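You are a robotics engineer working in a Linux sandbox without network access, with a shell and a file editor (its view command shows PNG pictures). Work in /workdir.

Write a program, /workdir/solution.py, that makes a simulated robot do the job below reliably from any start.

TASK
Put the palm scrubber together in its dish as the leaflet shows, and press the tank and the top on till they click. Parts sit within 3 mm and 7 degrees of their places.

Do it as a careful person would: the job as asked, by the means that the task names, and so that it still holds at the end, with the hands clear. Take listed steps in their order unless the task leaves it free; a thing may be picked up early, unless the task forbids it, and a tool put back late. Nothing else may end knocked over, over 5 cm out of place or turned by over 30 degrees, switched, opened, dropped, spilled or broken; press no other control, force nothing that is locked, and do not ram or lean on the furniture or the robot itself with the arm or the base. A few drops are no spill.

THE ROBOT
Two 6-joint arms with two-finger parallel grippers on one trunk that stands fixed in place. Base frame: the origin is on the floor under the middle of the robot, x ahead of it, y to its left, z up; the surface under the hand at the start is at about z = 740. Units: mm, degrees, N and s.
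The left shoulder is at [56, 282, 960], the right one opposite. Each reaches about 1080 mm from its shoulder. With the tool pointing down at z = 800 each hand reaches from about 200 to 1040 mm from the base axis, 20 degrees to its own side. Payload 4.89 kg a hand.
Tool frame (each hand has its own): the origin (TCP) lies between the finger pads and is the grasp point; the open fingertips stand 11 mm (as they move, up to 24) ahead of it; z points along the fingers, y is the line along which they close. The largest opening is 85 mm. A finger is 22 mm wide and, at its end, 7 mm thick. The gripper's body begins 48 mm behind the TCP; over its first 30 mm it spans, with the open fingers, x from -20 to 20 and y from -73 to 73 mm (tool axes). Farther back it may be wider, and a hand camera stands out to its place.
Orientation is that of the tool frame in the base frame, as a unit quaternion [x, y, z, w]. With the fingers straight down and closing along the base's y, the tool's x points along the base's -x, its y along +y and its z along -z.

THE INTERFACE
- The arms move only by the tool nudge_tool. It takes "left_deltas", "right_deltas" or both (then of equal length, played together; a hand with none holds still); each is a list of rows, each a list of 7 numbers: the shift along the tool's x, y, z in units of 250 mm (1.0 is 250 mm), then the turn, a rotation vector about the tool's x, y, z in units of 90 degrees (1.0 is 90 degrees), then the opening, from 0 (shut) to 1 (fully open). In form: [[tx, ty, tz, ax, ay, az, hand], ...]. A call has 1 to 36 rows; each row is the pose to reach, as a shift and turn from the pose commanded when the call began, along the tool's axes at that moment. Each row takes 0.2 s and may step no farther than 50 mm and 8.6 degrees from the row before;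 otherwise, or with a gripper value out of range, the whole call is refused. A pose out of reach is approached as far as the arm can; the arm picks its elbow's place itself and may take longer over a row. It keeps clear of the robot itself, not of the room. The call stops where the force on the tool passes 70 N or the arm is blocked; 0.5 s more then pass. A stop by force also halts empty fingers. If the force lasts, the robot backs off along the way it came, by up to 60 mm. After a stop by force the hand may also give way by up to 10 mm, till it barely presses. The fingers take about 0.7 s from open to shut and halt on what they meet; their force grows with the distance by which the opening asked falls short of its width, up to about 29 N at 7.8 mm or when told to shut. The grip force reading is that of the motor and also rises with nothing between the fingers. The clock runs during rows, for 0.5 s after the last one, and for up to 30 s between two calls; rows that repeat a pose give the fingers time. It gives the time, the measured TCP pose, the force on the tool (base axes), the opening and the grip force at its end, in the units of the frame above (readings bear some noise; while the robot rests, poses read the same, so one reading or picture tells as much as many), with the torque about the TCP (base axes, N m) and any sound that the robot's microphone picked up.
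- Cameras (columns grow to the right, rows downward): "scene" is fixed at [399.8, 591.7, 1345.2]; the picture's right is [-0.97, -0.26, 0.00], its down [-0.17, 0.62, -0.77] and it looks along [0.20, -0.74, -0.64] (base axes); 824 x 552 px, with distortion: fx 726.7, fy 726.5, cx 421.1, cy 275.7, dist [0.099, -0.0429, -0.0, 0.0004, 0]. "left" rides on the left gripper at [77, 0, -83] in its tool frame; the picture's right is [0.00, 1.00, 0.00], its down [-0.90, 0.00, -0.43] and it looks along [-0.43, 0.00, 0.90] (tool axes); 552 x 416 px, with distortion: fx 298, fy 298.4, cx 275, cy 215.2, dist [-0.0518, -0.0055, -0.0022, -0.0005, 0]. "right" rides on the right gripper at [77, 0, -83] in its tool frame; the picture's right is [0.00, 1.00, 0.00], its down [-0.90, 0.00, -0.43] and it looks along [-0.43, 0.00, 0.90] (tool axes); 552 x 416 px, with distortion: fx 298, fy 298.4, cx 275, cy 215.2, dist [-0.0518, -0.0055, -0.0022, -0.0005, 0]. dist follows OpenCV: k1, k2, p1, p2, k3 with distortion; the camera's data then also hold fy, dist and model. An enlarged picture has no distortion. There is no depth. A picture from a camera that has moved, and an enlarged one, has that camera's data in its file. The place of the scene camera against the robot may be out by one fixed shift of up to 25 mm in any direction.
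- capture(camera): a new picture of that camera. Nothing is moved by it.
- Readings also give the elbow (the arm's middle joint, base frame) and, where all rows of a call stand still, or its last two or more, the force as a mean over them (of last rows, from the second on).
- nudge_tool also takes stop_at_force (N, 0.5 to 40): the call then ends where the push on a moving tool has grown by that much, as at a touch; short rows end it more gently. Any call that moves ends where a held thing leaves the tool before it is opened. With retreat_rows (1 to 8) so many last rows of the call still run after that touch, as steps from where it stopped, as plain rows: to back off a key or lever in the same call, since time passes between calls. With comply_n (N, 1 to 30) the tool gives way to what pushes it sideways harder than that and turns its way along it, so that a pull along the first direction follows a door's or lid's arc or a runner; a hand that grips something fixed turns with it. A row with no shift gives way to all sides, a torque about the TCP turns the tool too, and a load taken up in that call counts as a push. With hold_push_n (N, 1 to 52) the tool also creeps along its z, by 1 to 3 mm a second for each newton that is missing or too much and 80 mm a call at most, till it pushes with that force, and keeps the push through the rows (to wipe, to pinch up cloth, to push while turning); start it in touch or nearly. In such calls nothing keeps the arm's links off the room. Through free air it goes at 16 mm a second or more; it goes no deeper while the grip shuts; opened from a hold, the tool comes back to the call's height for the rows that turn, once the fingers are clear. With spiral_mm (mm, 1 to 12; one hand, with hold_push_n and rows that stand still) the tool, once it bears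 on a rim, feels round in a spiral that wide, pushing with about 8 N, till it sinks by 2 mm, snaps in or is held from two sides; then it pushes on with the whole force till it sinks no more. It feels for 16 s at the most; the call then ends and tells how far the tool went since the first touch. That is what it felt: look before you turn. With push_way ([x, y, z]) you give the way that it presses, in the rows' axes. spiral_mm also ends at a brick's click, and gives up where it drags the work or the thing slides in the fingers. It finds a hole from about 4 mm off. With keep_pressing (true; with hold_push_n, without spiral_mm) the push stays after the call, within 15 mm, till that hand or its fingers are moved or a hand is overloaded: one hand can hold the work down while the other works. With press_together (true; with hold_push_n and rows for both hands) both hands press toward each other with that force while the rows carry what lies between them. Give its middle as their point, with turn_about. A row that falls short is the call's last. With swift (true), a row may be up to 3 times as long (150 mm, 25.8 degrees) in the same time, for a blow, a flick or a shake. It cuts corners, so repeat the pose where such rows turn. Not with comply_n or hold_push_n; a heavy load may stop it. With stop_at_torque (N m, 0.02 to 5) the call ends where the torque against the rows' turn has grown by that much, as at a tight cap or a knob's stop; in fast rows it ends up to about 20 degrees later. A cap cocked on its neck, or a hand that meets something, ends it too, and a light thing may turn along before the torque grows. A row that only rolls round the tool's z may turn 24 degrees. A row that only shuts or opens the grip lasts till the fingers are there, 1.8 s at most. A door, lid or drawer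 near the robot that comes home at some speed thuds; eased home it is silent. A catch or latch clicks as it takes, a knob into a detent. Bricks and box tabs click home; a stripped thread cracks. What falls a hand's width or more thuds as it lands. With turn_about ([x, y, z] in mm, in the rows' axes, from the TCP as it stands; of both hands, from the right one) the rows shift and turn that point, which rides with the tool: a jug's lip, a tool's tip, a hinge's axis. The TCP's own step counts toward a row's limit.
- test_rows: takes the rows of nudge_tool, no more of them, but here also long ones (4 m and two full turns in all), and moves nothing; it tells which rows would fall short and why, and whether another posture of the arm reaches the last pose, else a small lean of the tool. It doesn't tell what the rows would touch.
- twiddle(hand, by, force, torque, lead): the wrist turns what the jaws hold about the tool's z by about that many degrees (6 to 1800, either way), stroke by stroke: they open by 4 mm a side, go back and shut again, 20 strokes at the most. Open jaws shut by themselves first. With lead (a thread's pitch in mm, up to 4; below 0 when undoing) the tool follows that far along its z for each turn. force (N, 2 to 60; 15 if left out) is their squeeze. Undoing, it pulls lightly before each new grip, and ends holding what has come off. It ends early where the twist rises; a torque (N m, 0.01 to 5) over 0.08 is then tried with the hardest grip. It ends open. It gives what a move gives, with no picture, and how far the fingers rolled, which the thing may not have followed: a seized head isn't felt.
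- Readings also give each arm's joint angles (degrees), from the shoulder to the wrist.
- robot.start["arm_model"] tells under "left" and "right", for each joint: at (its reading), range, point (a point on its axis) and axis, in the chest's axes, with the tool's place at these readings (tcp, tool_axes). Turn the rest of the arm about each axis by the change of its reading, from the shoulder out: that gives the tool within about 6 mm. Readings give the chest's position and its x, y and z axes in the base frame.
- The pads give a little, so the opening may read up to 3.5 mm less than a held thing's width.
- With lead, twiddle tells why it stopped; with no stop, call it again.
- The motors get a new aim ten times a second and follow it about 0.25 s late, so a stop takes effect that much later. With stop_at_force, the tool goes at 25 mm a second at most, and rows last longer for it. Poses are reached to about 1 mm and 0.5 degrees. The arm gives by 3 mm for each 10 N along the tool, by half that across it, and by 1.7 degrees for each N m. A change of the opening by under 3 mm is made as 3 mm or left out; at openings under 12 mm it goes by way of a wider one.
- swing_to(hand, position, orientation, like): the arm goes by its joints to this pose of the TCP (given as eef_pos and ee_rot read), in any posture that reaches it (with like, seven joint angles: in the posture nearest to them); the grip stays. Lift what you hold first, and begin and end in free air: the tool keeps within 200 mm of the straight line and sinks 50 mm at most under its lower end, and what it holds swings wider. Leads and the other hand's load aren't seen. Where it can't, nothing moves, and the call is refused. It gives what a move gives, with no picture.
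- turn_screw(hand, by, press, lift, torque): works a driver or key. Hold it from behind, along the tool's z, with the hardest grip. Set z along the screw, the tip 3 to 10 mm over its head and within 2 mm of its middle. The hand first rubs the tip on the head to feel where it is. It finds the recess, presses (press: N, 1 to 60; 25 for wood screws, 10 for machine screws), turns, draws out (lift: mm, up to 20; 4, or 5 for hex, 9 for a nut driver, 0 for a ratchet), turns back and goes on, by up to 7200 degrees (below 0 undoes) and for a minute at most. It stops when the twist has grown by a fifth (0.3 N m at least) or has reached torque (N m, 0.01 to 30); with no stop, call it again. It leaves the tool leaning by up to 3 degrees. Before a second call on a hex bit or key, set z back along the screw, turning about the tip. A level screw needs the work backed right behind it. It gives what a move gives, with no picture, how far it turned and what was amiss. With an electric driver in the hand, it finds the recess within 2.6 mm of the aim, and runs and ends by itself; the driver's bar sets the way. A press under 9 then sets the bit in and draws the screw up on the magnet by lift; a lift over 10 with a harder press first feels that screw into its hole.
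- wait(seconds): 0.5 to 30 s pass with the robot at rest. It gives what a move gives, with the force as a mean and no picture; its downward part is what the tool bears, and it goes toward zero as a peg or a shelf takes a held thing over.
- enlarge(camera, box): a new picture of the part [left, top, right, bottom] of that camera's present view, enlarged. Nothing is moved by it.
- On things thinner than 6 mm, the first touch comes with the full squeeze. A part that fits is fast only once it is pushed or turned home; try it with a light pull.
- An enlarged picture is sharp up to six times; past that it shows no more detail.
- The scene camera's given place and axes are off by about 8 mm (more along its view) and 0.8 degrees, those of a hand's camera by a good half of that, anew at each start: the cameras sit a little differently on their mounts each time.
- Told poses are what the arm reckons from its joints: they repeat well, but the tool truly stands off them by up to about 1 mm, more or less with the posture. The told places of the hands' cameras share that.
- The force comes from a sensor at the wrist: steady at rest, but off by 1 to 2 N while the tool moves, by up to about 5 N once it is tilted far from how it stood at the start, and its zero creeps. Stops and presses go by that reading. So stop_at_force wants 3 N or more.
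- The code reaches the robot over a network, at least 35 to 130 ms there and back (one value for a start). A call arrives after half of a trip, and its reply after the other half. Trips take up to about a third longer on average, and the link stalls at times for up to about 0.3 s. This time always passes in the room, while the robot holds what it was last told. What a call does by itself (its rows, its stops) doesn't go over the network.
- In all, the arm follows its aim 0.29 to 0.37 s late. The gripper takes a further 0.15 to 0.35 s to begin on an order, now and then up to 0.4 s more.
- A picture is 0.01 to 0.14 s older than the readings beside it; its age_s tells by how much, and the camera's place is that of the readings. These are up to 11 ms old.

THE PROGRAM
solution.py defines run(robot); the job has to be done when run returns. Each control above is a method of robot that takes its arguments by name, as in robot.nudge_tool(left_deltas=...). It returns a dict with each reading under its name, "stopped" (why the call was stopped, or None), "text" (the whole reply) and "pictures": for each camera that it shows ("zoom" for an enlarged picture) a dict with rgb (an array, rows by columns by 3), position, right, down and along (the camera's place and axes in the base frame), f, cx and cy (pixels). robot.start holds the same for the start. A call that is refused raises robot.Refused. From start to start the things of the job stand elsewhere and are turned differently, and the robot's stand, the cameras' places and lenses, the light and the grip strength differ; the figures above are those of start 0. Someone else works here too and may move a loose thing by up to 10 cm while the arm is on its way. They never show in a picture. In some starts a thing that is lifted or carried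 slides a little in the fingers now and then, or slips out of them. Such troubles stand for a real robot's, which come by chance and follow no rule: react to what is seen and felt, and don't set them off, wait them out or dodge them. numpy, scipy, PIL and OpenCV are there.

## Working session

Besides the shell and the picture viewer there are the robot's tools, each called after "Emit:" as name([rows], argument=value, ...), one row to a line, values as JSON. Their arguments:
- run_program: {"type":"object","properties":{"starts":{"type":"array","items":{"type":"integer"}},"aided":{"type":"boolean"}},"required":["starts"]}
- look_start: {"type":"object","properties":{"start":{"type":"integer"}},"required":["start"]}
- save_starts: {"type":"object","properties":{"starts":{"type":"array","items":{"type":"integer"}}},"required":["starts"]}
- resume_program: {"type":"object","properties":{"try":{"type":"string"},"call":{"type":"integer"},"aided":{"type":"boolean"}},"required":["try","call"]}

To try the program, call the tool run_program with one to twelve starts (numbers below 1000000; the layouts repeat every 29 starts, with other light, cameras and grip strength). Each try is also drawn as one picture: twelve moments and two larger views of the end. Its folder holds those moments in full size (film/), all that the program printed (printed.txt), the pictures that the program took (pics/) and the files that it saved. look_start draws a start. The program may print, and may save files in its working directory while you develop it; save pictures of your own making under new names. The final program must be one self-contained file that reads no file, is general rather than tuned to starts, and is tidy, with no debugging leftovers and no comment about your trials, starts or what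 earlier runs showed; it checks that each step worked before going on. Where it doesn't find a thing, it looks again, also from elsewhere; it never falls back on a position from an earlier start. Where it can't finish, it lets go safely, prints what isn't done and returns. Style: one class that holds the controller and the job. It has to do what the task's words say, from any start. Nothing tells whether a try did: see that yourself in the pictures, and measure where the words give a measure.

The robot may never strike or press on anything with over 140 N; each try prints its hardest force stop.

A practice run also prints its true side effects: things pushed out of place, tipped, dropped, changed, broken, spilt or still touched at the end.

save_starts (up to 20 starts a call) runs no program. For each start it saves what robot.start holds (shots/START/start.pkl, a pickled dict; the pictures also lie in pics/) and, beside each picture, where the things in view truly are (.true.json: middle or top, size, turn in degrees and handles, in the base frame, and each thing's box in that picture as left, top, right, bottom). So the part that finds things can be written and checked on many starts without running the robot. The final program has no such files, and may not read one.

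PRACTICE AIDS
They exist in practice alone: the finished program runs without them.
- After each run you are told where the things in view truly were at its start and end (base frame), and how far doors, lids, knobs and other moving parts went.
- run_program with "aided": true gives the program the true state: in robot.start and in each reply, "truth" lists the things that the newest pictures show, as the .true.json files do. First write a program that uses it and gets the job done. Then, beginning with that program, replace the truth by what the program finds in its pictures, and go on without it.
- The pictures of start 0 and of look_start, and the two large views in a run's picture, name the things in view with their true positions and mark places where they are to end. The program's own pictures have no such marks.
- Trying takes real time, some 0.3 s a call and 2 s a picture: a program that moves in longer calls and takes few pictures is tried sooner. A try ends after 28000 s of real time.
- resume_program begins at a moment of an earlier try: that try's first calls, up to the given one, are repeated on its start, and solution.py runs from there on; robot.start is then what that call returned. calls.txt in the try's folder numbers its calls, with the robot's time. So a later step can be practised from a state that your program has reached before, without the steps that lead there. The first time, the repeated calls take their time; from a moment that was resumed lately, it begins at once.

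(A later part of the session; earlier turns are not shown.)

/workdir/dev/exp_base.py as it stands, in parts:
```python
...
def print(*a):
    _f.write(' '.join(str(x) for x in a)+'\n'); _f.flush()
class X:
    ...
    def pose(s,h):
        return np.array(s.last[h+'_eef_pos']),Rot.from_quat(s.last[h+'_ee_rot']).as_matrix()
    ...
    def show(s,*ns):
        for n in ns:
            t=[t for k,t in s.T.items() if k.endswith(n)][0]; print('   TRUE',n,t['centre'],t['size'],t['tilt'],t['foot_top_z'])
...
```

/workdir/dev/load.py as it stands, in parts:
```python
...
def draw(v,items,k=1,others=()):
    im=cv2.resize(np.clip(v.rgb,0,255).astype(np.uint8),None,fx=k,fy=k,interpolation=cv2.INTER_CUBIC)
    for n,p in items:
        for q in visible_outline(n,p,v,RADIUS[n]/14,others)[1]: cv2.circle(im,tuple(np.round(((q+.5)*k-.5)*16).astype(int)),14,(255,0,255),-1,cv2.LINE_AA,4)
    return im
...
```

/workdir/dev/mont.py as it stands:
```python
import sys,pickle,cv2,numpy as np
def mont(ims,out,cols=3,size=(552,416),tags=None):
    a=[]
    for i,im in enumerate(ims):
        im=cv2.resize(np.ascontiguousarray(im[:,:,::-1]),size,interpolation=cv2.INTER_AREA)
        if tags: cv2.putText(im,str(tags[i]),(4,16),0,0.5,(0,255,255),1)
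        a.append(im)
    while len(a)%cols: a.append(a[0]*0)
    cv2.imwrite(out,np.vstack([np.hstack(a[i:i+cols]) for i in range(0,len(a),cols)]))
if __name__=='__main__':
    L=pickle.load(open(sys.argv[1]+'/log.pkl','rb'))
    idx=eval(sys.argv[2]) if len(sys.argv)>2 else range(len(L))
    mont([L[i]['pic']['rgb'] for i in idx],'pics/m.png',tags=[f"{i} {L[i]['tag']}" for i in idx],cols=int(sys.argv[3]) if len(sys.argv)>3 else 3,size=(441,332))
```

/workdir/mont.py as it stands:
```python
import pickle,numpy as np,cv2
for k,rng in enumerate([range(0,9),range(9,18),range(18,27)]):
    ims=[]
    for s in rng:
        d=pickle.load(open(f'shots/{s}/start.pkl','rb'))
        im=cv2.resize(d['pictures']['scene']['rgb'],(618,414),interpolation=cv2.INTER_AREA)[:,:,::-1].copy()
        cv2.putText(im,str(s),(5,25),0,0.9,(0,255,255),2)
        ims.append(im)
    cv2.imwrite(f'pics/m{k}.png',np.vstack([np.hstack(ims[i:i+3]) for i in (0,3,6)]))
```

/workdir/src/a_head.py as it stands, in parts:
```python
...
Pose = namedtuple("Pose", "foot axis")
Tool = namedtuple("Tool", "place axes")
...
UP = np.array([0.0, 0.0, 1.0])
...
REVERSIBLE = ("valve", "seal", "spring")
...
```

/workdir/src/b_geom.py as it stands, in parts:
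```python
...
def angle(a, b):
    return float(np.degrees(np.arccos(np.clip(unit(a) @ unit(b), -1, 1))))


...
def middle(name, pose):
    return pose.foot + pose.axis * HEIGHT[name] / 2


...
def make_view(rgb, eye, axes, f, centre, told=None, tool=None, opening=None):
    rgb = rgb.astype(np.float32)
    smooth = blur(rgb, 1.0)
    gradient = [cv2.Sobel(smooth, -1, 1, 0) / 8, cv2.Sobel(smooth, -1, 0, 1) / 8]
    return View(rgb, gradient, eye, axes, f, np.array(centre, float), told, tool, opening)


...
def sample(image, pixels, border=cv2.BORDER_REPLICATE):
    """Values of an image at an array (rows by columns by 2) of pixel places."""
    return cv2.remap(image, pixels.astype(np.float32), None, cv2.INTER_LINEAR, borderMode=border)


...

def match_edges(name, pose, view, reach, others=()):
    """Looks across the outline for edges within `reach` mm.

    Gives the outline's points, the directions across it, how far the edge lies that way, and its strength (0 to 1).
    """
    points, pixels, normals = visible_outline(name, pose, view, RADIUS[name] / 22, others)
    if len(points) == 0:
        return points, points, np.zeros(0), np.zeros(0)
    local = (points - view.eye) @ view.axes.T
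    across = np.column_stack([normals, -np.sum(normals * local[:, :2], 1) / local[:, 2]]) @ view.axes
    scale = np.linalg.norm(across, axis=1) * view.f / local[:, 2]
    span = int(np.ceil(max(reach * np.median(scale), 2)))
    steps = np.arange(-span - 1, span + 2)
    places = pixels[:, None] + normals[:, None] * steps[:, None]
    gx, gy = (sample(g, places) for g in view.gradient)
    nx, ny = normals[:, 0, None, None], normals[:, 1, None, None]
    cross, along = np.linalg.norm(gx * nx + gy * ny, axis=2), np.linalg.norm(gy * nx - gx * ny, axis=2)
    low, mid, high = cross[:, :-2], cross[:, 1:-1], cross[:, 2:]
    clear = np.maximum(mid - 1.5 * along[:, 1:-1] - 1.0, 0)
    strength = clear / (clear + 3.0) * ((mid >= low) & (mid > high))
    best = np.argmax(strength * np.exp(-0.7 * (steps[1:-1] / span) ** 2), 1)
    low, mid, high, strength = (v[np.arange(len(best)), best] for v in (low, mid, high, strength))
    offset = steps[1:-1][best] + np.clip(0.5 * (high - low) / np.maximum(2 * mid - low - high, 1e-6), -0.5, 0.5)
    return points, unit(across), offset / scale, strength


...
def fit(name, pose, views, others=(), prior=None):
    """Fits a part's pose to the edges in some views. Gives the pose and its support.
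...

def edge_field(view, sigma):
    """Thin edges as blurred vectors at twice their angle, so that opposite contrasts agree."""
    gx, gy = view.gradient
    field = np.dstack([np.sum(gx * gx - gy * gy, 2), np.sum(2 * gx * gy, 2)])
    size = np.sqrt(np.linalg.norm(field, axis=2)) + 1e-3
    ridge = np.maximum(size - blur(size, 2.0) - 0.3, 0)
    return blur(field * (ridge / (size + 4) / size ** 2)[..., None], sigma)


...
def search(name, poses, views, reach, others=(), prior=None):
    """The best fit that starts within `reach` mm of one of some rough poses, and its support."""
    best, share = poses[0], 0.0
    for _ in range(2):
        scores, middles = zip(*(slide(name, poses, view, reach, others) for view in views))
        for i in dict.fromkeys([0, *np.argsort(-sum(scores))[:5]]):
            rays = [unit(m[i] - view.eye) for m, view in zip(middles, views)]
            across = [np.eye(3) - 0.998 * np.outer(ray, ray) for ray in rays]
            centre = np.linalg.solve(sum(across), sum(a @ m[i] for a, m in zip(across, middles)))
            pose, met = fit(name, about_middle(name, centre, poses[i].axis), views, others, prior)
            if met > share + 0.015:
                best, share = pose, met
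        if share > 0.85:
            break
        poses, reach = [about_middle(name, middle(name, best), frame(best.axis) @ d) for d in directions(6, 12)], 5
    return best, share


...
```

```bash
                raise Setback("the arm was stopped on its way")
        if route[-1].place[2] > tool.place[2] + 1 and self.feel(tool) > 3:
            raise Setback("something is in the hand's way")

    def park(self):
        here = self.aim[self.hand]
        if here.place[2] < 950:
            self.move(shifted(here, [-20, 0, 970 - here.place[2]]), 25)
        self.opening[self.hand] = 85.0
        self.move(Tool(np.array([450.0, 430.0 * SIDE[self.hand], 1060.0]), DOWN), 45)

    def use(self, hand):
        """Makes a hand the working one, with the other out of the way and its camera calibrated."""
        if hand != self.hand:
            self.park()
            self.hand = hand
        if hand not in self.mounts:
            self.calibrate()

    def reaches(self, hand, name, spare=25):
        return in_reach(hand, Tool(np.array([*self.poses[name].foot[:2], 900]), DOWN), spare)

    def hand_for(self, name):
        """The hand that reaches a part and, if it can be, the dish too."""
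        return max(SIDE, key=lambda hand: (
            self.reaches(hand, name), self.reaches(hand, "dish"),
            self.reaches(hand, name, 70) + self.reaches(hand, "dish", 70), hand == self.hand))

    # ------------------------------------------------------------ looking

    def picture(self, box):
        picture = self.robot.enlarge(camera=self.hand, box=[float(v) for v in box])["pictures"]["zoom"]
        return picture_view(picture, self.mounts.get(self.hand, np.zeros(6)), self.tool(), self.width())

    def look(self, point, half):
        """A close view, from where the hand is, of what lies within `half` mm of a point."""
        tool, lens = self.tool(), self.robot.start["pictures"][self.hand]
        eye, axes = self.cameras[self.hand]
        eye, axes = mounted((tool.place + tool.axes @ eye, axes @ tool.axes.T), self.mounts.get(self.hand, np.zeros(6)))
        *flat, depth = axes @ (point - eye)
        flat = np.array(flat) / depth
        size = np.array(lens["rgb"].shape[1::-1], float)
        reach = size / size[1] * np.clip(lens["f"] * half / depth, size[1] / 12, size[1] / 2 - 1)
        centre = (lens["cx"], lens["cy"]) + lens["f"] * flat * (1 + lens.get("dist", [0])[0] * flat @ flat)
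        centre = np.clip(centre, reach + 0.1, size - reach - 0.1)
        return self.picture([*(centre - reach), *(centre + reach)])

    def vantage(self, point, axes, ray, distance):
        """The tool pose from which the camera sees a point along a ray (x and y over z, tool axes), or None."""
        tool = Tool(point - axes @ (unit([*ray, 1]) * distance + self.cameras[self.hand][0]), axes)
        if in_reach(self.hand, tool) and min(clearance(self.hand, tool, 85, self.table, self.others())) > 15:
            return tool
        return None

    def stereo(self, point, half):
        """Two close views of a point, from its two sides."""
        pairs = [((-0.25, -0.33), (-0.25, 0.33)), ((-0.5, -0.33), (-0.5, 0.33)),
                 ((-0.5, 0.0), (-0.5, -0.6 * SIDE[self.hand]))]
        for distance, rays in product((245, 290), pairs):
            tools = [self.vantage(point, DOWN, ray, distance) for ray in rays]
            if all(tools):
                views = []
                for tool in sorted(tools, key=lambda t: np.linalg.norm(t.place - self.aim[self.hand].place)):
                    self.travel(tool, 85)
                    views.append(self.look(point, half))
                return views
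        raise Setback("there is no place to look from")

    def calibrate(self):
        """Finds how the working hand's camera sits on its mount, by looking at one part from all round."""
        ways = [(UP, 0, (-0.3, -0.35), 250), (UP, 0, (-0.3, 0.35), 250), ((1, 0, 0), 20, (-0.2, 0), 260),
                (UP, 65, (-0.3, 0), 235), ((0, 1, 0), 22, (-0.3, 0), 260), (UP, -65, (-0.3, 0), 235),
                ((1, 0, 0), -20, (-0.2, 0), 260), (UP, 0, (-0.1, 0), 330)]
        for name in sorted(self.poses, key=RADIUS.get, reverse=True):
            centre = middle(name, self.poses[name])
            tools = [self.vantage(centre, turn(axis, by) @ DOWN, ray, far)
                     or self.vantage(centre, turn(axis, by) @ DOWN, ray, far + 60) for axis, by, ray, far in ways]
            if name in self.stack[1:] or self.poses[name].axis[2] < 0.8 or tools.count(None) > 2:
                continue
            sightings = []
            for tool in filter(None, tools):
                self.travel(tool, 85)
                view = self.look(centre, RADIUS[name] + 25)
                pose, share = search(name, [about_middle(name, centre, axis) for axis in directions(12, 36)], [view], 28,
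                                     [(other, self.poses[other]) for other in self.stack[1:]])
                if share > SURE[name] + 0.1:
                    sightings.append((view, pose))
            while len(sightings) >= 5:
                mount, misfits = calibration(name, *zip(*sightings))
                trace("calibration", self.hand, name, mount[:3], np.degrees(mount[3:]), misfits)
                if misfits.max() < 4:
                    self.mounts[self.hand] = mount
                    return
                del sightings[np.argmax(misfits)]
            break
        raise Setback("the hand's camera could not be calibrated")

    def view_from_above(self, point):
        tool = Tool(np.array([point[0] - 38, point[1], 1118.0]), DOWN)
        while not in_reach(self.hand, tool):
            tool = shifted(tool, 10 * unit([450, 430 * SIDE[self.hand], 1118] - tool.place))
        if self.table:
            self.travel(tool, None if self.load else 85)
        else:
            self.move(tool, 45)
        height, width = self.robot.start["pictures"][self.hand]["rgb"].shape[:2]
        return mosaic([self.picture(np.array([u, v, u + 0.335, v + 0.335]) * [width, height, width, height])
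                       for v, u in product((0.315, 0.0), (0.3325, 0.015, 0.65))])

    def find_work(self):
        """Finds the board, first roughly in the scene camera's picture, then from above."""
        height, width = self.robot.start["pictures"]["scene"]["rgb"].shape[:2]
        for self.hand in SIDE:
            self.park()
        scene = picture_view(self.robot.enlarge(camera="scene", box=[0, 0, width, height])["pictures"]["zoom"])
        rough = find_board(scene)[0]
        for point in (rough, (650, 0), (650, 180), (650, -180), (800, 0), (500, 0)):
            hand = "left" if point[1] > 0 else "right"
            if hand != self.hand:
                self.park()
                self.hand = hand
            self.table = find_table(self.view_from_above(point))
            if self.table:
                return
        raise Setback("the board is not to be seen")

    def survey(self, wanted):
        """Looks over the whole table, from more places if need be, and notes where the loose parts lie."""
        for shift in ((0, 0, 0), (-40, 90, 0), (-40, -90, 0), (70, 0, 0)):
            view = self.view_from_above(self.table.board + shift)
            self.table = find_table(view) or self.table
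            found = find_parts(view, self.table, ["dish"], {}, self.stack[1:])
            if found and ("dish" not in self.poses or np.linalg.norm(found["dish"].foot - self.poses["dish"].foot) > 6):
                self.place_stack(found["dish"])
            if "dish" in self.poses:
                loose = [name for name in SEAT if name not in self.stack and name != self.load]
                found.update(find_parts(view, self.table, loose, {name: self.poses[name] for name in self.stack}))
                for name in set(loose) & set(found):
                    self.note(name, found[name])
            if set(wanted) <= set(found):
                return
        raise Setback("not to be seen: " + ", ".join(sorted(set(wanted) - set(found))))

    def note(self, name, pose):
        """Notes a loose part's pose. If its ends look alike, the top is the end that was or would have been up."""
        if name in REVERSIBLE:
            centre, before = middle(name, pose), self.poses.get(name)
            top = UP
            if abs(pose.axis[2]) < 0.3:
                unmoved = before and abs(before.axis @ pose.axis) > 0.8 and np.linalg.norm(middle(name, before) - centre) < 40
                outward = (centre - self.table.board) @ self.table.axes / [*BOARD_HALF, np.inf]
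                top = before.axis if unmoved else self.table.axes @ outward ** 5
            pose = about_middle(name, centre, pose.axis if pose.axis @ top >= 0 else -pose.axis)
        self.poses[name] = pose

    def place_stack(self, dish):
        self.poses["dish"] = dish
        self.poses.update({name: self.seat(name) for name in self.stack})

    def seat(self, name, base="dish"):
        foot, axis = self.poses[base]
        return Pose(foot + axis * (SEAT[name] - SEAT[base]), axis)

    def inspect(self, name):
        """Measures a part closely where it is thought to be, and the dish if it is on it. Tells whether it is there."""
        centre = middle(name, self.poses[name])
        dish = self.poses["dish"]
        on_dish = np.linalg.norm((centre - dish.foot)[:2]) < 25
        views = self.stereo((centre + dish.foot) / 2, 68) if on_dish else self.stereo(centre, RADIUS[name] * 1.3 + 22)
        if on_dish:
            above = [(other, self.poses[other]) for other in {*self.stack, name} - {"dish"}]
            guesses = [dish] + [about_middle("dish", middle("dish", dish), axis) for axis in directions(9, 18)]
            pose, share = search("dish", guesses, views, 14, above)
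            trace("inspect dish", share, error("dish", pose))
            if share < SURE["dish"]:
                return False
            self.place_stack(pose)
        if name == "dish":
            return True
        guesses = [self.poses[name]] + [about_middle(name, centre, axis) for axis in stances(name)]
        pose, share = search(name, guesses, views, 14, self.hiding(name))
        trace("inspect", name, share, error(name, pose))
        if share >= SURE[name]:
            self.note(name, pose)
        return share >= SURE[name]

    def hiding(self, name):
        """The mounted parts that may stand between the camera and a part."""
        return [(other, self.poses[other]) for other in self.stack if other != name]

    def locate(self, name):
        if name in self.poses:
            self.use(self.hand_for(name))
            if self.inspect(name):
                return
        self.survey([name])
        self.use(self.hand_for(name))
        if not self.inspect(name):
            raise Setback("it is not to be seen")

    def sight_load(self):
        """Measures how the load sits in the fingers. Tells whether that is still as it was taken."""
        name, tool = self.load, self.tool()
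        expected = from_tool(tool, self.held)
        centre = middle(name, expected)
        view = self.look(centre, RADIUS[name] * 1.3 + 10)
        guesses = [about_middle(name, centre, turn(tool.axes[:, 1], a) @ expected.axis) for a in (0, -8, 8, -16, 16, -28, 28)]
        pose, share = search(name, guesses, [view], 9, prior=(expected, tool.axes, [3, 0.6, 3], [0.5, 20, 0.5]))
        slid = np.linalg.norm(np.cross(middle(name, pose) - centre, unit(centre - view.eye)))
        trace("load", name, share, "slid", slid, (middle(name, pose) - centre) @ tool.axes, angle(pose.axis, expected.axis), error(name, pose))
        steady = slid < 2 and angle(pose.axis, expected.axis) < 4
        if steady:
            pose, share = fit(name, pose, [view], prior=(expected, tool.axes, [0.6, 0.6, 0.15], [0.2, 0.5, 0.2]))
            trace("load", name, share, (middle(name, pose) - centre) @ tool.axes, angle(pose.axis, expected.axis), error(name, pose))
        if share > SURE[name] * 0.75:
            self.held = to_tool(tool, pose)
        return steady

    def sight_socket(self, name):
        """Measures the part that is to take the load. Tells whether it is where it was."""
        socket = SOCKET[name]
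        expected = self.poses[socket]
        view = self.look(expected.foot + expected.axis * HEIGHT[socket] * 0.7, RADIUS[socket] + 16)
        pose, share = search(socket, [expected], [view], 8, self.hiding(socket) + [(name, from_tool(self.tool(), self.held))],
                             (expected, np.eye(3), [3, 3, 0.15], [0.1, 0.1, 1]))
        trace("socket", socket, share, pose.foot - expected.foot, angle(pose.axis, UP), error(socket, pose))
        if share > SURE[socket] * 0.85:
            self.poses[socket] = pose
            self.place_stack(self.seat("dish", socket))
        return share > SURE[socket] * 0.85

    # ------------------------------------------------------------ handling

    def pick(self, name, grasp):
        way, pose = grasp.tool.axes[:, 2], self.poses[name]
        ahead = (middle(name, pose) - grasp.tool.place) @ way - tip_ahead(grasp.opening)
        back = depth_below_middle(name, pose.axis @ frame(way)) - ahead + 8
        self.travel(shifted(grasp.tool, -way * back), grasp.opening)
        for goal in (grasp.tool, None):
            view = self.look(middle(name, pose), RADIUS[name] * 1.3 + 10)
            seen, share = fit(name, pose, [view], self.hiding(name), (pose, np.eye(3), [0.5] * 3, [1] * 3))
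            trace("still there", name, share, seen.foot - pose.foot)
            if share < SURE[name] * 0.7 or np.linalg.norm(middle(name, seen) - middle(name, pose)) > 3:
                raise Setback("it has moved")
            if goal and self.feel(goal) > 2:
                raise Setback("something is in the fingers' way")
        self.set_fingers(0)
        trace("grip", name, self.width(), (self.tool().place - grasp.tool.place) @ grasp.tool.axes, self.force())
        if abs(self.width() - GRIP_WIDTH[name]) > 3.5:
            self.set_fingers(grasp.opening)
            raise Setback("the fingers did not close on it")
        held = to_tool(self.tool(), pose)
        self.load, self.held = name, Pose(held.foot + [0, grasp.held.foot[1] - held.foot[1], 0], grasp.held.axis)

    def release(self, spare=12.0):
        """Opens the fingers a little and draws them back along themselves."""
        name, self.load = self.load, None
        self.poses[name] = from_tool(self.tool(), self.held)
        self.set_fingers(self.width() + spare)
        self.back_off()

    def back_off(self):
        here = self.aim[self.hand]
        self.move(shifted(here, unit(UP - here.axes[:, 2]) * 40), 12)

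    def set_down(self, near):
        """Puts the load on a free spot of the board."""
        name = self.load
        tool = stopover(self.hand, name, self.held, near, self.table, self.others())
        if not tool:
            raise Setback("there is no room to set it down")
        goal = from_tool(tool, self.held)
        self.travel(shifted(tool, UP * 25))
        self.sight_load()
        tool = self.tool_for(goal)
        self.feel(shifted(tool, UP * 5))
        short = self.feel(shifted(tool, UP * -3), 3.5, 1.5)
        trace("set down", name, short, self.force())
        self.release()

    def tool_for(self, goal):
        """The tool pose, turned as little as can be, at which the load has the pose `goal`."""
        axes = self.aim[self.hand].axes
        axes = swing(axes @ self.held.axis, goal.axis) @ axes
        return Tool(goal.foot - axes @ self.held.foot, axes)

    def fetch(self, name):
        """Takes a part up. Tells whether it can go straight to its seat; if not, it has been set down more handily."""
        pose, things = self.poses[name], self.others(name)
        for purpose in ("mount",) if name == "seal" else ("mount", "stand", "lay"):
            direct = purpose == "mount" and self.reaches(self.hand, "dish")
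            near = self.poses["dish"].foot * [0.9, 0, 1] if purpose == "mount" else pose.foot
            for grasp in grasps(self.hand, name, pose, purpose, self.table, things):
                if direct or stopover(self.hand, name, grasp.held, near, self.table, things):
                    trace("grasp", name, purpose, self.hand, grasp.held, grasp.opening, "roll", roll(self.hand, grasp.tool), grasp.tool.axes[:, 2], clearance(self.hand, grasp.tool, grasp.opening, self.table, things))
                    self.pick(name, grasp)
                    if not direct:
                        self.set_down(near)
                    return direct
        raise Setback("the fingers cannot get at it")

    def insert(self, name):
        """Carries the load to its seat, lowers it home and lets go."""
        _, tool = best_tool(self.hand, self.held, self.seat(name), GRIP_WIDTH[name] + 12, self.table, self.others(*self.stack))
        if not tool:
            raise Setback("the hand cannot get at its seat")
        over = max(highest(other, self.poses[other]) for other in self.stack) - self.seat(name).foot[2]
        camera = (tool.place + tool.axes @ self.cameras[self.hand][0] - self.seat(name).foot) * [1, 1, 0]
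        aside = -unit(tool.axes[:, 0] * [1, 1, 0]) * (RADIUS[name] + 20) if np.linalg.norm(camera) > 0 else 0
        self.travel(shifted(tool, UP * max(over + 16, 50) + aside))
        if not self.sight_socket(name):
            self.survey(["dish"])
            raise Setback("the dish has moved")
        steady = self.sight_load()
        seat = self.seat(name)
        home = self.tool_for(seat)
        self.move(shifted(home, seat.axis * (over + 6)), 15)
        if not self.lower(name, home, seat.axis):
            self.move(shifted(home, seat.axis * (over + 6)), 10)
            raise Setback("it does not go in")
        if name in CLICKING and name not in self.clicked:
            self.move(self.aim[self.hand], rest=8, hold_push_n=30)
        self.release(3.6 if name == "seal" else 10)

    def lower(self, name, home, axis):
        """Feels the load into its socket, giving way to sideways pushes. Tells whether it went in."""
        end = TRAVEL[name] - GRIP_HEIGHT[name] if name == "seal" else 0
        probes = iter(frame(axis, home.axes[:, 0]) @ [x, y, 0] for x, y in ((1, 0), (-1, 0), (0, 1), (0, -1), (2, 0), (-2, 0), (0, 0)))
        offset = np.zeros(3)
        for _ in range(7):
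            self.move(shifted(home, offset + axis * (TRAVEL[name] + 2.5)), 6)
            free = self.force()
            trace("over", name, self.tool().place - home.place)
            self.feel(shifted(home, offset + axis * (end - 2)), 4 if name == "seal" else 6, 2.5)
            short, push = (self.tool().place - home.place) @ axis - end, self.force() - free
            trace("lower", name, "offset", offset, "at", self.tool().place - home.place, "short", short, "push", push)
            if short < 2.5:
                return True
            sideways = push - axis * (push @ axis)
            offset = offset + 0.7 * unit(sideways) if np.linalg.norm(sideways) > 0.8 else next(probes)
        return False

    def press(self, name):
        """Pushes a part that has entered its socket down with the fingertips."""
        opening = {"head": 16, "valve": 0, "seal": 37, "tank": 20, "spring": 6, "top": 0}[name]
        seat = self.seat(name)
        under = Pose(np.array([0, 0, tip_ahead(opening) + HEIGHT[name]]), -UP)
        _, home = best_tool(self.hand, under, seat, opening, self.table, self.others(name, *self.stack))
        if not home:
            raise Setback("the hand cannot get at its seat")
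        lean = np.cross(seat.axis, self.poses[name].axis)
        if np.linalg.norm(lean) > 0.04:
            home = Tool(home.place, frame(-seat.axis, lean * np.sign(lean @ home.axes[:, 0])))
        self.travel(shifted(home, seat.axis * 28), opening)
        short = self.feel(shifted(home, seat.axis * -2), 8, 2.5)
        trace("press", name, short - 2, self.force())
        if name in CLICKING:
            self.move(self.aim[self.hand], rest=8, hold_push_n=32)
        self.back_off()

    def steady_dish(self):
        """Draws the dish onto the board if it leans or hangs over the edge so far that it could tip."""
        for _ in range(2):
            self.locate("dish")
            start = np.array([*middle("dish", self.poses["dish"])[:2], BOARD_Z])
            level = angle(self.poses["dish"].axis, UP) < 3
            if level and not -RADIUS["dish"] < board_margin(self.table, start) < 20:
                return
            moves = np.array([heading(a) * far for far in range(0, 41, 4) for a in range(0, 360, 15)])
            room = np.min([off_things(self.table, self.others("dish"), start + moves * t + UP * 5) for t in (0.5, 1)], 0)
            gain = np.minimum(board_margin(self.table, start + moves), 30) - np.linalg.norm(moves, axis=1) / 10
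            shift = moves[np.argmax(gain - 100 * (room < RADIUS["dish"] + 6))]
            trace("dish", board_margin(self.table, start), shift)
            if not shift.any():
                return
            across = np.cross(UP, shift)
            axes = min((frame(-UP, v) for v in (shift, -shift)), key=lambda a: abs(roll(self.hand, Tool(start, a))))
            inside = Tool(start + UP * (15 + tip_ahead(0)), axes)
            self.travel(inside, 0)
            self.feel(shifted(inside, shift + unit(shift) * 14.7), 12, 4)
            self.move(shifted(self.aim[self.hand], unit(shift) * -8), 5)
            self.back_off()
            self.place_stack(Pose(start + shift, UP))

    # ------------------------------------------------------------ the order of work

    def misplacement(self, name):
        """How far a part is from its seat: sideways, upward, and in tilt."""
        seat, pose = self.seat(name), self.poses[name]
        gap = middle(name, pose) - middle(name, seat)
        return np.linalg.norm(np.cross(gap, seat.axis)), gap @ seat.axis, angle(pose.axis, seat.axis)

    def advance(self, name):
        """Looks at a part and does the next thing that it needs. Tells whether it was already in place."""
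        if name == "dish":
            self.steady_dish()
            return True
        self.locate(name)
        aside, above, tilt = self.misplacement(name)
        trace("state", name, aside, above, tilt, self.clicked)
        if aside < 2.2 and abs(above) < 2 and tilt < 6 and (name in self.clicked or name not in CLICKING):
            self.stack.append(name)
            self.place_stack(self.poses["dish"])
            return True
        if aside < 4 and above < TRAVEL[name] + 2 and tilt < 25 and self.presses < 2:
            self.presses += 1
            self.press(name)
        elif self.fetch(name):
            self.presses = 0
            self.insert(name)
        return False

    def mount(self, name):
        self.working_on, self.presses = name, 0
        trouble = "it does not sit right"
        for _ in range(12):
            try:
                if self.load:
                    self.set_down(self.tool().place)
                if self.advance(name):
                    return
            except Setback as setback:
                trouble = setback
                trace("SETBACK", name, setback)
                self.back_off()
        raise Setback(f"{name}: {trouble}")

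    def run(self):
        try:
            self.find_work()
            self.survey(["dish"])
            self.use(self.hand_for("dish"))
            self.survey(SEAT)
            for name in SEAT:
                self.mount(name)
            print("The scrubber is put together; the tank and the top have clicked.")
        except (Setback, self.robot.Refused) as trouble:
            print(f"Not done ({trouble}). Still to be mounted:", ", ".join(n for n in SEAT if n not in self.stack))
        self.park()


def run(robot):
    ScrubberJob(robot).run()
EOF
python3 - <<'EOF'
s=open('/workdir/src/a_head.py').read().replace("from collections","import re\nfrom collections")
open('/workdir/src/a_head.py','w').write(s)
s=open('/workdir/src/c_survey.py').read()
s=s.replace("def find_parts(view, table, names, known):","def find_parts(view, table, names, known, riders=()):").replace("    found = dict(known)\n","    found = {}\n").replace("for other, pose in found.items():","for other, pose in {**known, **found}.items():")
s=s.replace("            fits.append((*search(name, guesses, [near], 3 + RADIUS[name] / 2, prior=prior), likely))","            hiding = [(rider, Pose(guesses[0].foot + UP * SEAT[rider], UP)) for rider in riders]\n            fits.append((*search(name, guesses, [near], 3 + RADIUS[name] / 2, hiding, prior), likely))")
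open('/workdir/src/c_survey.py','w').write(s)
s=open('/workdir/dev/load.py').read()+"def trace(*a): print(*a)\n"
open('/workdir/dev/load.py','w').write(s)
EOF
cat > dev/z_dev.py <<'EOF'


# ======== development only
import pickle, traceback
np.set_printoptions(precision=2, suppress=True, linewidth=200)
_out = open("out.txt", "w"); _T = {}; _S = []; _now = [0, 0]
def trace(*a):
    def f(x):
        if isinstance(x, (float, np.floating)): return "%.2f" % x
        if isinstance(x, tuple): return "(" + " ".join(map(f, x)) + ")"
        return str(x)
    _out.write("%5.0f c%d s%d " % (_now[0], _now[1], len(_S) - 1) + " ".join(map(f, a)) + "\n"); _out.flush()
def error(name, pose):
    t = [t for k, t in _T.items() if k.endswith(name)]
    if not t: return "at %s tilt %.1f" % (middle(name, pose).round(1), angle(pose.axis, UP))
    return "ERR %s tilt %.1f/%d at %s" % ((middle(name, pose) - t[0]["centre"]).round(1), angle(pose.axis, UP), t[0]["tilt"], t[0]["centre"])
class _Robot:
    def __init__(s, r): s.r = r; s.start = r.start; s.Refused = r.Refused
    def __getattr__(s, k):
        def call(**kw):
            r = getattr(s.r, k)(**kw); _now[1] += 1
            _now[0] = r.get("t", _now[0])
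            _T.update({t["name"]: t for t in r.get("truth", [])})
            odd = [l[:150] for l in r["text"].split("\n") if "heard" in l or "short" in l or "commanded" in l and "force on the tool chan" not in l]
            if odd: trace("   >", odd)
            return r
        return call
_search, _fit, _depth = search, fit, [0]
def _pack(v): return dict(v._asdict(), rgb=cv2.imencode(".png", np.clip(v.rgb, 0, 255).astype(np.uint8))[1], gradient=None, tool=v.tool and tuple(v.tool))
def _plain(x): return [_plain(y) for y in x] if isinstance(x, (list, tuple)) else x
def search(name, poses, views, reach, others=(), prior=None):
    _depth[0] += 1; r = _search(name, poses, views, reach, others, prior); _depth[0] -= 1
    _S.append(dict(name=name, poses=_plain(poses), views=[_pack(v) for v in views], reach=reach, others=_plain(others), prior=_plain(prior), result=_plain(r), T=dict(_T)))
    return r
def fit(name, pose, views, others=(), prior=None):
    r = _fit(name, pose, views, others, prior)
    if not _depth[0]: _S.append(dict(name=name, poses=_plain([pose]), views=[_pack(v) for v in views], reach=0, others=_plain(others), prior=_plain(prior), result=_plain(r), T=dict(_T)))
    return r
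_find_table = find_table
def find_table(view):
    t = _find_table(view)
    _S.append(dict(name="table", views=[_pack(view)], result=_plain(t), T=dict(_T))); trace("table", t and (t.board, t.near, t.right, t.left, t.leaflet))
    return t
def run(robot):
    try: ScrubberJob(_Robot(robot)).run()
    except Exception: trace(traceback.format_exc()); print(traceback.format_exc()[-600:])
    pickle.dump(_S, open("fits.pkl", "wb"))
EOF
cat > build.sh <<'EOF'
#!/bin/bash
cd /workdir
if [ "$1" = final ]; then cat src/*.py | grep -v '^ *trace(' > solution.py; else cat src/*.py dev/z_dev.py > solution.py; fi
python3 -m py_compile solution.py && wc -l solution.py
EOF
chmod +x build.sh; ./build.sh
cat > dev/t10.py <<'EOF'
exec(open('dev/load.py').read())
for s in range(29):
    st,T=shot(s); p=st['pictures']['scene']
    K=np.array([[p['f'],0,p['cx']],[0,p['fy'],p['cy']],[0,0,1]]); p['rgb']=cv2.undistort(p['rgb'],K,np.array(p['dist']))
    c,a,q=find_board(picture_view(p))
    try: print(s,(c-truth(T,'board')['centre'])[:2].round(),round(q,2),end=' | ')
    except IndexError: pass
EOF
python3 dev/t10.py
```

```text
1331 solution.py
0 [ 22. -11.] 0.48 | 1 [2. 0.] 0.92 | 2 [ -1. -30.] 0.65 | 3 [-13.  -2.] 0.84 | 4 [ 6. -4.] 0.8 | 5 [28. -6.] 0.39 | 6 [20. -2.] 0.8 | 7 [-4. 23.] 0.51 | 8 [ 6. 33.] 0.45 | 9 [ 0. 24.] 0.82 | 10 [-10.   5.] 0.68 | 11 [ 10. -17.] 0.47 | 12 [-20.  -0.] 0.56 | 13 [-9. -1.] 0.73 | 14 [22. -7.] 0.47 | 15 [-12. -12.] 0.67 | 16 [ 23. -10.] 0.42 | 17 [13. -7.] 0.47 | 18 [6. 3.] 0.74 | 19 [-10.   0.] 0.8 | 20 [8. 9.] 0.51 | 21 [ -1. -13.] 0.83 | 22 [2. 3.] 0.51 | 23 [16. 14.] 0.44 | 25 [18. 16.] 0.43 | 26 [-2.  2.] 0.76 | 27 [29. 37.] 0.29 | 28 [ 18. -10.] 0.78 | 
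```

Emit:
run_program(starts=[3], aided=true)

```text
start 3: the program ran to its end; ended at 248 s after 174 calls; force stops 0; side effects: none; picture: runs/014_start3/film.png
truly, at the start (base frame, mm): scrubber dish middle [773.0, 114.0, 764.0], turned -11.0 degrees; bristle head middle [641.0, 144.0, 773.0], turned -157.0 degrees; soap valve middle [614.0, 303.0, 764.0], turned 90.0 degrees; tank seal middle [622.0, 250.0, 756.0], turned 178.0 degrees; pump spring middle [684.0, 222.0, 763.0], turned 13.0 degrees; soap tank middle [765.0, 256.0, 779.0], turned 43.0 degrees; pump top middle [759.0, -59.0, 768.0], turned -156.0 degrees; striped glass cloth middle [597.0, 455.0, 750.0], its own corners [[701.0, 556.0, 745.0], [540.0, 582.0, 741.0], [504.0, 341.0, 741.0], [691.0, 342.0, 743.0]], 55% lying open; checked tea towel middle [807.0, 452.0, 754.0], its own corners [[854.0, 488.0, 748.0], [751.0, 564.0, 726.0], [704.0, 335.0, 748.0], [916.0, 358.0, 741.0]], 37% lying open; tray divider middle [675.0, -117.0, 766.0], turned 0.0 degrees; cloth tray middle [705.0, -280.0, 760.0], turned -90.0 degrees; small grey board middle [707.0, 121.0, 747.0], turned -87.0 degrees
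truly, at the end (base frame, mm): scrubber dish middle [773.0, 114.0, 764.0], turned -11.0 degrees; bristle head middle [774.0, 113.0, 779.0], turned -157.0 degrees; soap valve middle [774.0, 113.0, 797.0], turned 120.0 degrees; tank seal middle [622.0, 250.0, 756.0], turned 178.0 degrees; pump spring middle [684.0, 222.0, 763.0], turned 13.0 degrees; soap tank middle [765.0, 256.0, 779.0], turned 43.0 degrees; pump top middle [759.0, -59.0, 768.0], turned -156.0 degrees; lemon curd jar middle [585.0, -510.0, 766.0], turned -90.0 degrees; striped glass cloth middle [597.0, 455.0, 750.0], its own corners [[701.0, 556.0, 745.0], [540.0, 582.0, 741.0], [504.0, 341.0, 741.0], [691.0, 342.0, 743.0]], 55% lying open; plum jam jar middle [575.0, -605.0, 766.0], turned -90.0 degrees; shortbread box middle [705.0, -510.0, 756.0], turned 3.0 degrees; fudge box middle [690.0, -600.0, 755.0], turned -4.0 degrees; cloth tray middle [705.0, -280.0, 760.0], turned -90.0 degrees
Not done (valve: the fingers cannot get at it). Still to be mounted: valve, seal, tank, spring, top
```

```bash
cd /workdir && wc -l src/*.py && head -60 runs/014_start3/out.txt | cut -c1-200 | grep -v find
cat > dev/show.py <<'EOF'
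exec(open('/workdir/dev/load.py').read())
def unpack(v):
    return make_view(cv2.imdecode(v['rgb'],1),v['eye'],v['axes'],v['f'],v['centre'],v['told'],v['tool'] and Tool(*v['tool']),v['opening'])
def loadfits(d): return pickle.load(open(glob.glob(f'/workdir/runs/{d}/fits.pkl')[0],'rb'))
def args(S):
    pr=S['prior'] and (Pose(*S['prior'][0]),*S['prior'][1:])
    return S['name'],[Pose(*p) for p in S['poses']],[unpack(v) for v in S['views']],S['reach'],[(n,Pose(*p)) for n,p in S['others']],pr
if __name__=='__main__' and len(sys.argv)>2:
    F=loadfits(sys.argv[1]); ims=[];tags=[]
    for i in eval(sys.argv[2]):
        S=F[i]
        if S['name']=='table': ims.append(cv2.imdecode(S['views'][0]['rgb'],1)); tags.append(i); continue
        n,P,V,r,O,pr=args(S)
        for v in V: ims.append(draw(v,[(n,Pose(*S['result'][0]))],2,O)); tags.append('%d %s %.2f'%(i,n,S['result'][1]))
    mont(ims,'/workdir/pics/m.png',min(3,len(ims)),(480,362),tags)
EOF
```

```text
   59 src/a_head.py
  348 src/b_geom.py
  144 src/c_survey.py
  186 src/d_plan.py
  547 src/e_job.py
 1284 total
   11 c11 s0 table ([713.2 125.  753. ] 499.20 -99.00 345.00 [871.19 126.38 741.  ])
   17 c18 s1 table ([713.2 125.  753. ] 505.20 -99.00 345.00 [870.19 126.37 741.  ])
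   45 c33 s15 calibration left dish [-3.5  -2.5   1.49] [ 0.56  0.04 -0.11] [0.96 0.54 2.03 0.79 0.56 2.43 1.05]
   47 c40 s16 table ([706.8 120.8 753. ] 502.80 -101.20 338.80 [861.79 122.15 741.  ])
   61 c44 s29 inspect dish 0.92 ERR [-0.4 -0.2  1. ] tilt 0.2/0 at [773.0, 114.0, 764.0]
   66 c48 s30 inspect head 0.44 ERR [127.  116.4   2.3] tilt 154.9/0 at [641.0, 144.0, 773.0]
   70 c55 s31 table ([706.8 121.6 753. ] 498.80 -100.40 339.60 [861.79 122.95 741.  ])
   84 c59 s44 inspect head 0.47 ERR [125.9 117.6   1.7] tilt 155.6/0 at [641.0, 144.0, 773.0]
   84 c59 s44 SETBACK head it is not to be seen
   90 c64 s45 inspect head 0.45 ERR [125.8 117.2   2.4] tilt 155.4/0 at [641.0, 144.0, 773.0]
   93 c71 s46 table ([706.8 120.8 753. ] 496.80 -101.20 338.80 [861.79 122.15 741.  ])
  104 c75 s54 inspect head 0.92 ERR [-0.1  0.2  0.8] tilt 0.4/0 at [641.0, 144.0, 773.0]
  104 c75 s54 state head 135.15 -5.82 0.55 set()
  104 c75 s54 grasp head mount left ([ 0.    0.   39.53] [ 0.  0. -1.]) 67.50 roll 1.55 [-0.01  0.   -1.  ] (23.20 33.83)
  109 c78 s55 still there head 0.93 [-0.03 -0.03  0.52]
  111 c80 s56 still there head 0.89 [-0.12 -0.28  0.77]
  113 c81 s56 grip head 53.70 [ 0.1  -0.13 -0.51] [0.1 0.3 0.2]
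  119 c85 s57 socket dish 0.85 [0.05 0.15 0.27] 0.22 ERR [-0.4 -0.1  1.3] tilt 0.2/0 at [773.0, 114.0, 764.0]
  119 c86 s58 load head 0.88 slid 0.18 [ 0.53  0.15 -0.57] 0.68 ERR [-0.6  0.3  1.3] tilt 0.8/1 at [818.0, 102.0, 829.0]
  119 c86 s59 load head 0.84 [ 0.19  0.16 -0.12] 0.29 ERR [-0.3  0.2  0.9] tilt 0.6/1 at [818.0, 102.0, 829.0]
  122 c88 s59 over head [-0.05  0.34 17.93]
  124 c89 s59 lower head offset [0. 0. 0.] at [ 0.35 -0.16  0.33] short 0.33 push [-0.9  0.2  4.1]
  131 c95 s60 inspect dish 0.90 ERR [-0.6 -0.5  1.1] tilt 0.1/0 at [773.0, 114.0, 764.0]
  131 c95 s61 inspect head 0.95 ERR [-0.9 -0.5  0.7] tilt 0.4/0 at [774.0, 114.0, 779.0]
  131 c95 s61 state head 0.72 -0.20 0.47 set()
  136 c99 s62 inspect valve 0.99 ERR [-0.1  0.1  1.1] tilt 0.6/0 at [614.0, 303.0, 764.0]
  136 c99 s62 state valve 247.19 -31.80 0.70 set()
  136 c99 s62 grasp valve mount left ([ 0.   0.  38.7] [ 0.  0. -1.]) 26.00 roll 46.64 [-0.01  0.   -1.  ] (15.82 13.44)
  141 c102 s63 still there valve 1.00 [-0.33  0.25  0.79]
  142 c104 s64 still there valve 1.00 [-0.45  0.38  0.68]
  144 c105 s64 grip valve 11.90 [0.15 0.33 0.15] [0.3 0.3 0.2]
  148 c108 s65 socket head 0.94 [ 0.66  0.19 -0.06] 0.12 ERR [-0.9 -0.3  0.8] tilt 0.1/0 at [774.0, 114.0, 779.0]
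```

```bash
cd /workdir && grep find runs/014_start3/out.txt | sed -n 2,8p; tail -n +61 runs/014_start3/out.txt | head -24 | cut -c1-200; python3 dev/show.py 014_start3 "[16,30,57,58,65,66,68,69]"
```

```text
   17 c18 s3 find top [[0.86, 0.98]]
   17 c18 s4 find seal [[0.94, 0.49]]
   17 c18 s5 find tank [[0.81, 0.9]]
   17 c18 s6 find head [[1.0, 0.87]]
   17 c18 s7 find valve [[0.99, 0.88]]
   17 c18 s8 find spring [[0.83, 0.41]]
   47 c40 s17 find dish [[0.93, 0.58]]
  148 c109 s66 load valve 0.98 slid 0.57 [ 0.88  0.15 -0.29] 1.51 ERR [-0.8  0.6  1.9] tilt 1.8/1 at [797.0, 106.0, 846.0]
  148 c109 s67 load valve 0.96 [0.61 0.17 0.04] 0.11 ERR [-0.6  0.5  1.6] tilt 0.5/1 at [797.0, 106.0, 846.0]
  151 c111 s67 over valve [-0.64 -0.05 15.11]
  153 c112 s67 lower valve offset [0. 0. 0.] at [-0.24 -0.35  0.91] short 0.91 push [-1.2  0.6  5.5]
  160 c118 s68 inspect dish 0.92 ERR [-0.6 -0.4  1.5] tilt 0.1/0 at [773.0, 114.0, 764.0]
  160 c118 s69 inspect valve 0.74 ERR [-2.9  0.3  1.9] tilt 17.6/0 at [774.0, 113.0, 797.0]
  160 c118 s69 state valve 1.38 1.24 17.63 set()
  169 c120 s69 press valve -1.10 [0.1 0.5 2.2]
  176 c125 s70 inspect dish 0.88 ERR [-0.5 -0.4  1.2] tilt 0.2/0 at [773.0, 114.0, 764.0]
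  176 c125 s71 inspect valve 0.76 ERR [0.6 1.5 0.9] tilt 15.4/0 at [774.0, 113.0, 797.0]
  176 c125 s71 state valve 2.39 0.51 15.33 set()
  182 c127 s71 press valve -1.11 [-0.2  0.3  1.7]
  187 c132 s72 inspect dish 0.86 ERR [-0.5 -0.3  1.1] tilt 0.4/0 at [773.0, 114.0, 764.0]
  187 c132 s73 inspect valve 0.78 ERR [0.6 1.4 1. ] tilt 15.2/0 at [774.0, 113.0, 797.0]
  187 c132 s73 state valve 2.39 0.60 14.97 set()
  187 c132 s73 SETBACK valve the fingers cannot get at it
  193 c137 s74 inspect dish 0.88 ERR [-0.5 -0.3  1.1] tilt 0.2/0 at [773.0, 114.0, 764.0]
  193 c137 s75 inspect valve 0.78 ERR [0.5 1.5 0.8] tilt 15.1/0 at [774.0, 113.0, 797.0]
  193 c137 s75 state valve 2.32 0.45 14.98 set()
  193 c137 s75 SETBACK valve the fingers cannot get at it
  200 c142 s76 inspect dish 0.83 ERR [-0.4 -0.3  1. ] tilt 0.4/0 at [773.0, 114.0, 764.0]
  200 c142 s77 inspect valve 0.76 ERR [0.7 1.5 0.9] tilt 15.6/0 at [774.0, 113.0, 797.0]
  200 c142 s77 state valve 2.48 0.60 15.35 set()
  200 c142 s77 SETBACK valve the fingers cannot get at it
```

View /workdir/pics/m.png

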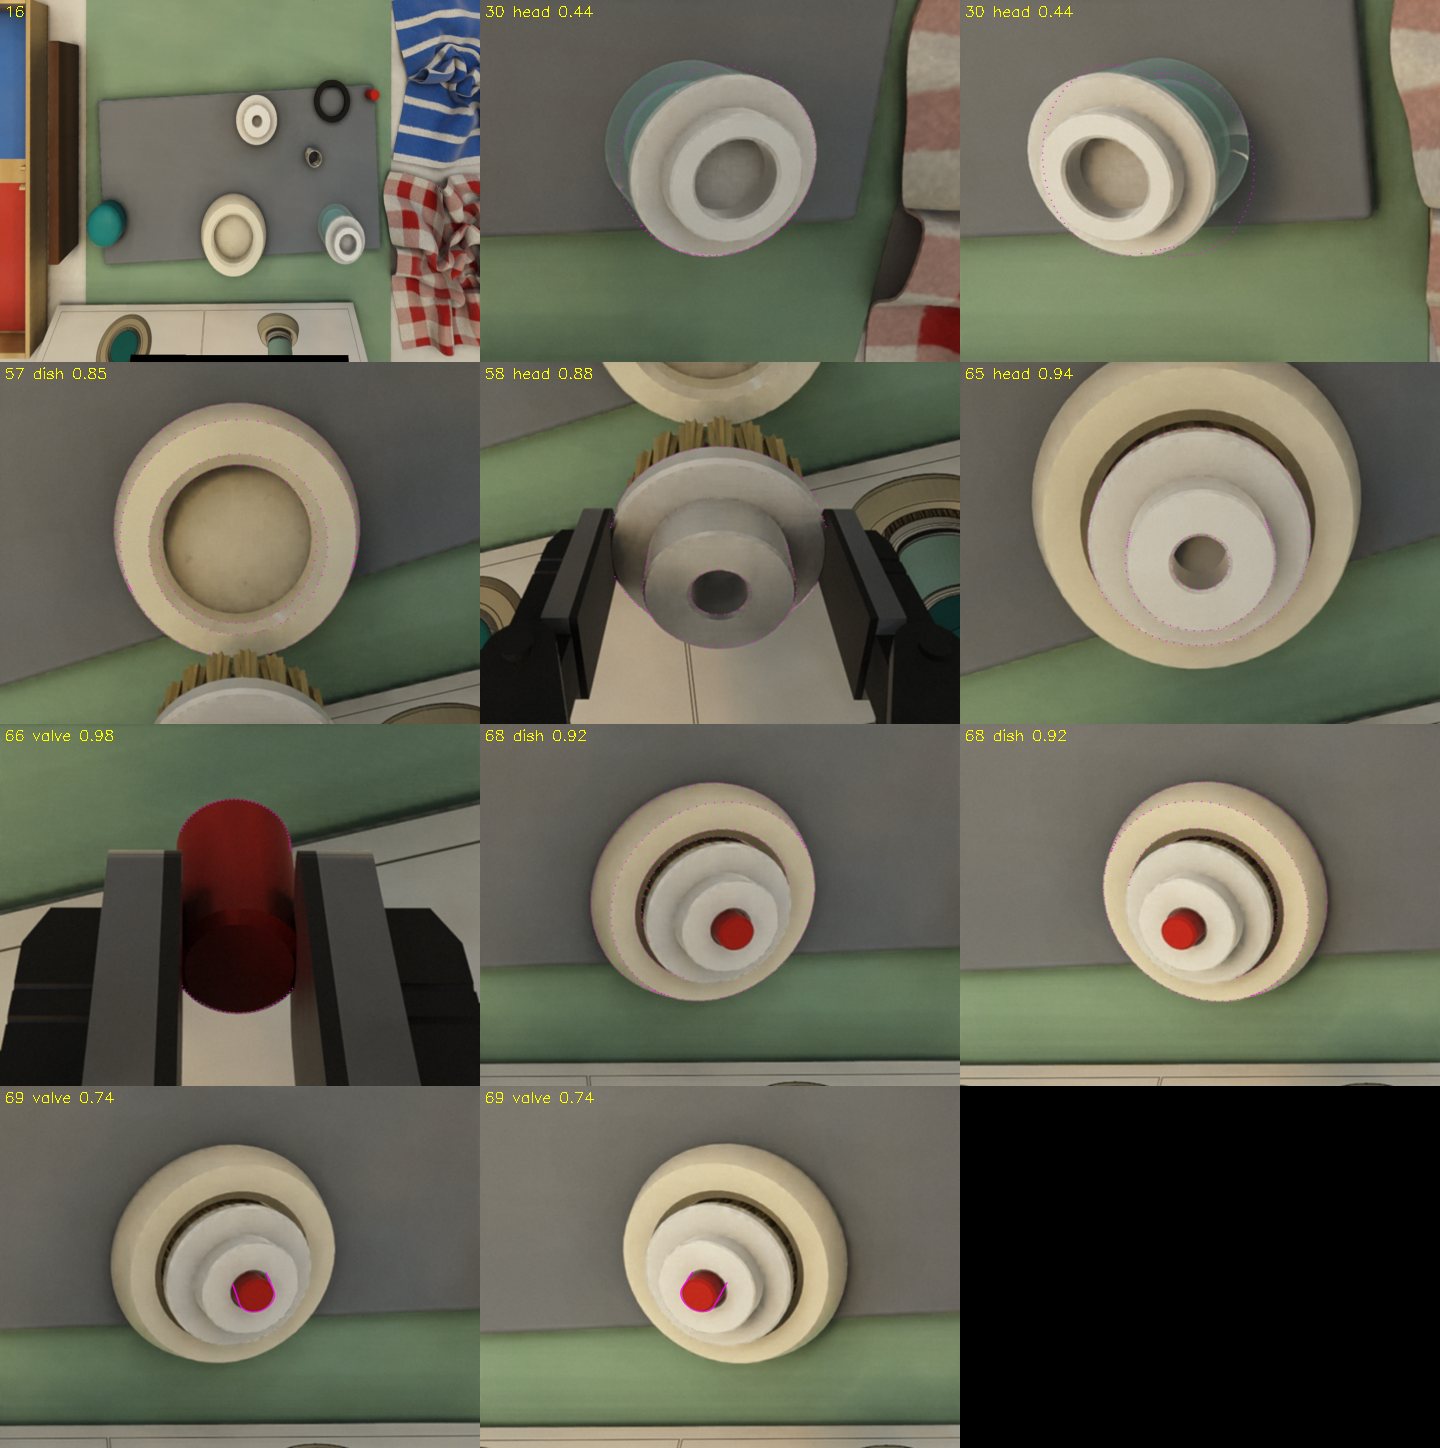

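```bash
cd /workdir && python3 - <<'EOF'
s=open('src/b_geom.py').read()
s=s.replace("gx, gy = (sample(g, places) for g in view.gradient)","gx, gy = (in_colour(name, sample(g, places)) for g in view.gradient)")
s=s.replace("def edge_field(view, sigma):","def edge_field(name, view, sigma):").replace("    gx, gy = view.gradient\n","    gx, gy = (in_colour(name, g) for g in view.gradient)\n").replace("edge_field(view,","edge_field(name, view,")
s=s.replace('''def match_edges(''','''def in_colour(name, rgb):
    """The channels that set a part off best: red less green for the red valve, else all three."""
    return rgb[..., :1] - rgb[..., 1:2] if name == "valve" else rgb


def match_edges(''')
s=s.replace("            if met > share + 0.015:","            met -= 0.12 * (pose.axis[2] < -0.5 and name not in REVERSIBLE)\n            if met > share + 0.015:")
open('src/b_geom.py','w').write(s)
EOF
cat > dev/redo.py <<'EOF'
__name__='x'; exec(open('/workdir/dev/show.py').read())
F=loadfits(sys.argv[1])
for i in eval(sys.argv[2]):
    S=F[i]
    if S['name']=='table': continue
    a=args(S); n=a[0]; p,s=search(*a) if a[3] else fit(n,a[1][0],a[2],a[4],a[5]); o=Pose(*S['result'][0])
    print(i,n,'was %.2f'%S['result'][1],middle(n,o),round(angle(o.axis,UP),1),'now %.2f'%s,middle(n,p),round(angle(p.axis,UP),1))
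EOF
python3 dev/redo.py 014_start3 "[*range(17,29),62,66,69,71,73]"
```

```text
17 dish was 0.93 [771.98 113.38 766.2 ] 0.1 now 0.93 [771.98 113.38 766.21] 0.1
18 top was 0.88 [758.68 -60.57 766.06] 0.1 now 0.88 [758.69 -60.57 766.04] 0.1
19 seal was 0.94 [621.92 250.41 756.4 ] 0.2 now 0.94 [621.92 250.41 756.41] 0.2
20 tank was 0.79 [764.43 255.98 780.61] 0.3 now 0.79 [764.44 255.99 780.58] 0.3
21 tank was 0.96 [638.94 142.44 786.14] 176.4 now 0.87 [641.42 144.33 786.31] 169.4
22 head was 0.62 [777.82 266.62 759.1 ] 6.4 now 0.62 [777.82 266.62 759.08] 6.4
23 head was 0.31 [ 529.93 -105.83  774.48] 64.2 now 0.31 [ 529.96 -105.76  774.62] 64.2
24 head was 0.32 [ 817.77 -105.66  775.64] 64.1 now 0.32 [ 817.48 -105.44  776.12] 64.1
25 head was 0.27 [622.48 334.42 769.93] 115.5 now 0.27 [622.49 334.43 769.91] 115.5
26 head was 0.26 [623.6  357.99 762.35] 166.7 now 0.33 [637.98 365.36 772.8 ] 96.3
27 valve was 0.99 [614.38 304.01 761.92] 0.5 now 1.00 [614.38 304.58 760.81] 0.4
28 spring was 0.86 [685.84 224.18 765.15] 17.6 now 0.86 [685.84 224.19 765.09] 17.6
62 valve was 0.99 [613.86 303.08 765.06] 0.6 now 0.99 [613.85 303.06 765.11] 0.7
66 valve was 0.98 [796.16 106.58 847.94] 1.8 now 0.76 [795.84 106.65 848.4 ] 1.5
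69 valve was 0.74 [771.09 113.25 798.94] 17.6 now 0.79 [773.43 112.76 797.48] 0.4
71 valve was 0.76 [774.62 114.47 797.94] 15.4 now 0.78 [773.4  112.75 797.17] 0.7
73 valve was 0.78 [774.57 114.43 797.99] 15.2 now 0.77 [774.77 114.6  797.78] 16.9
```

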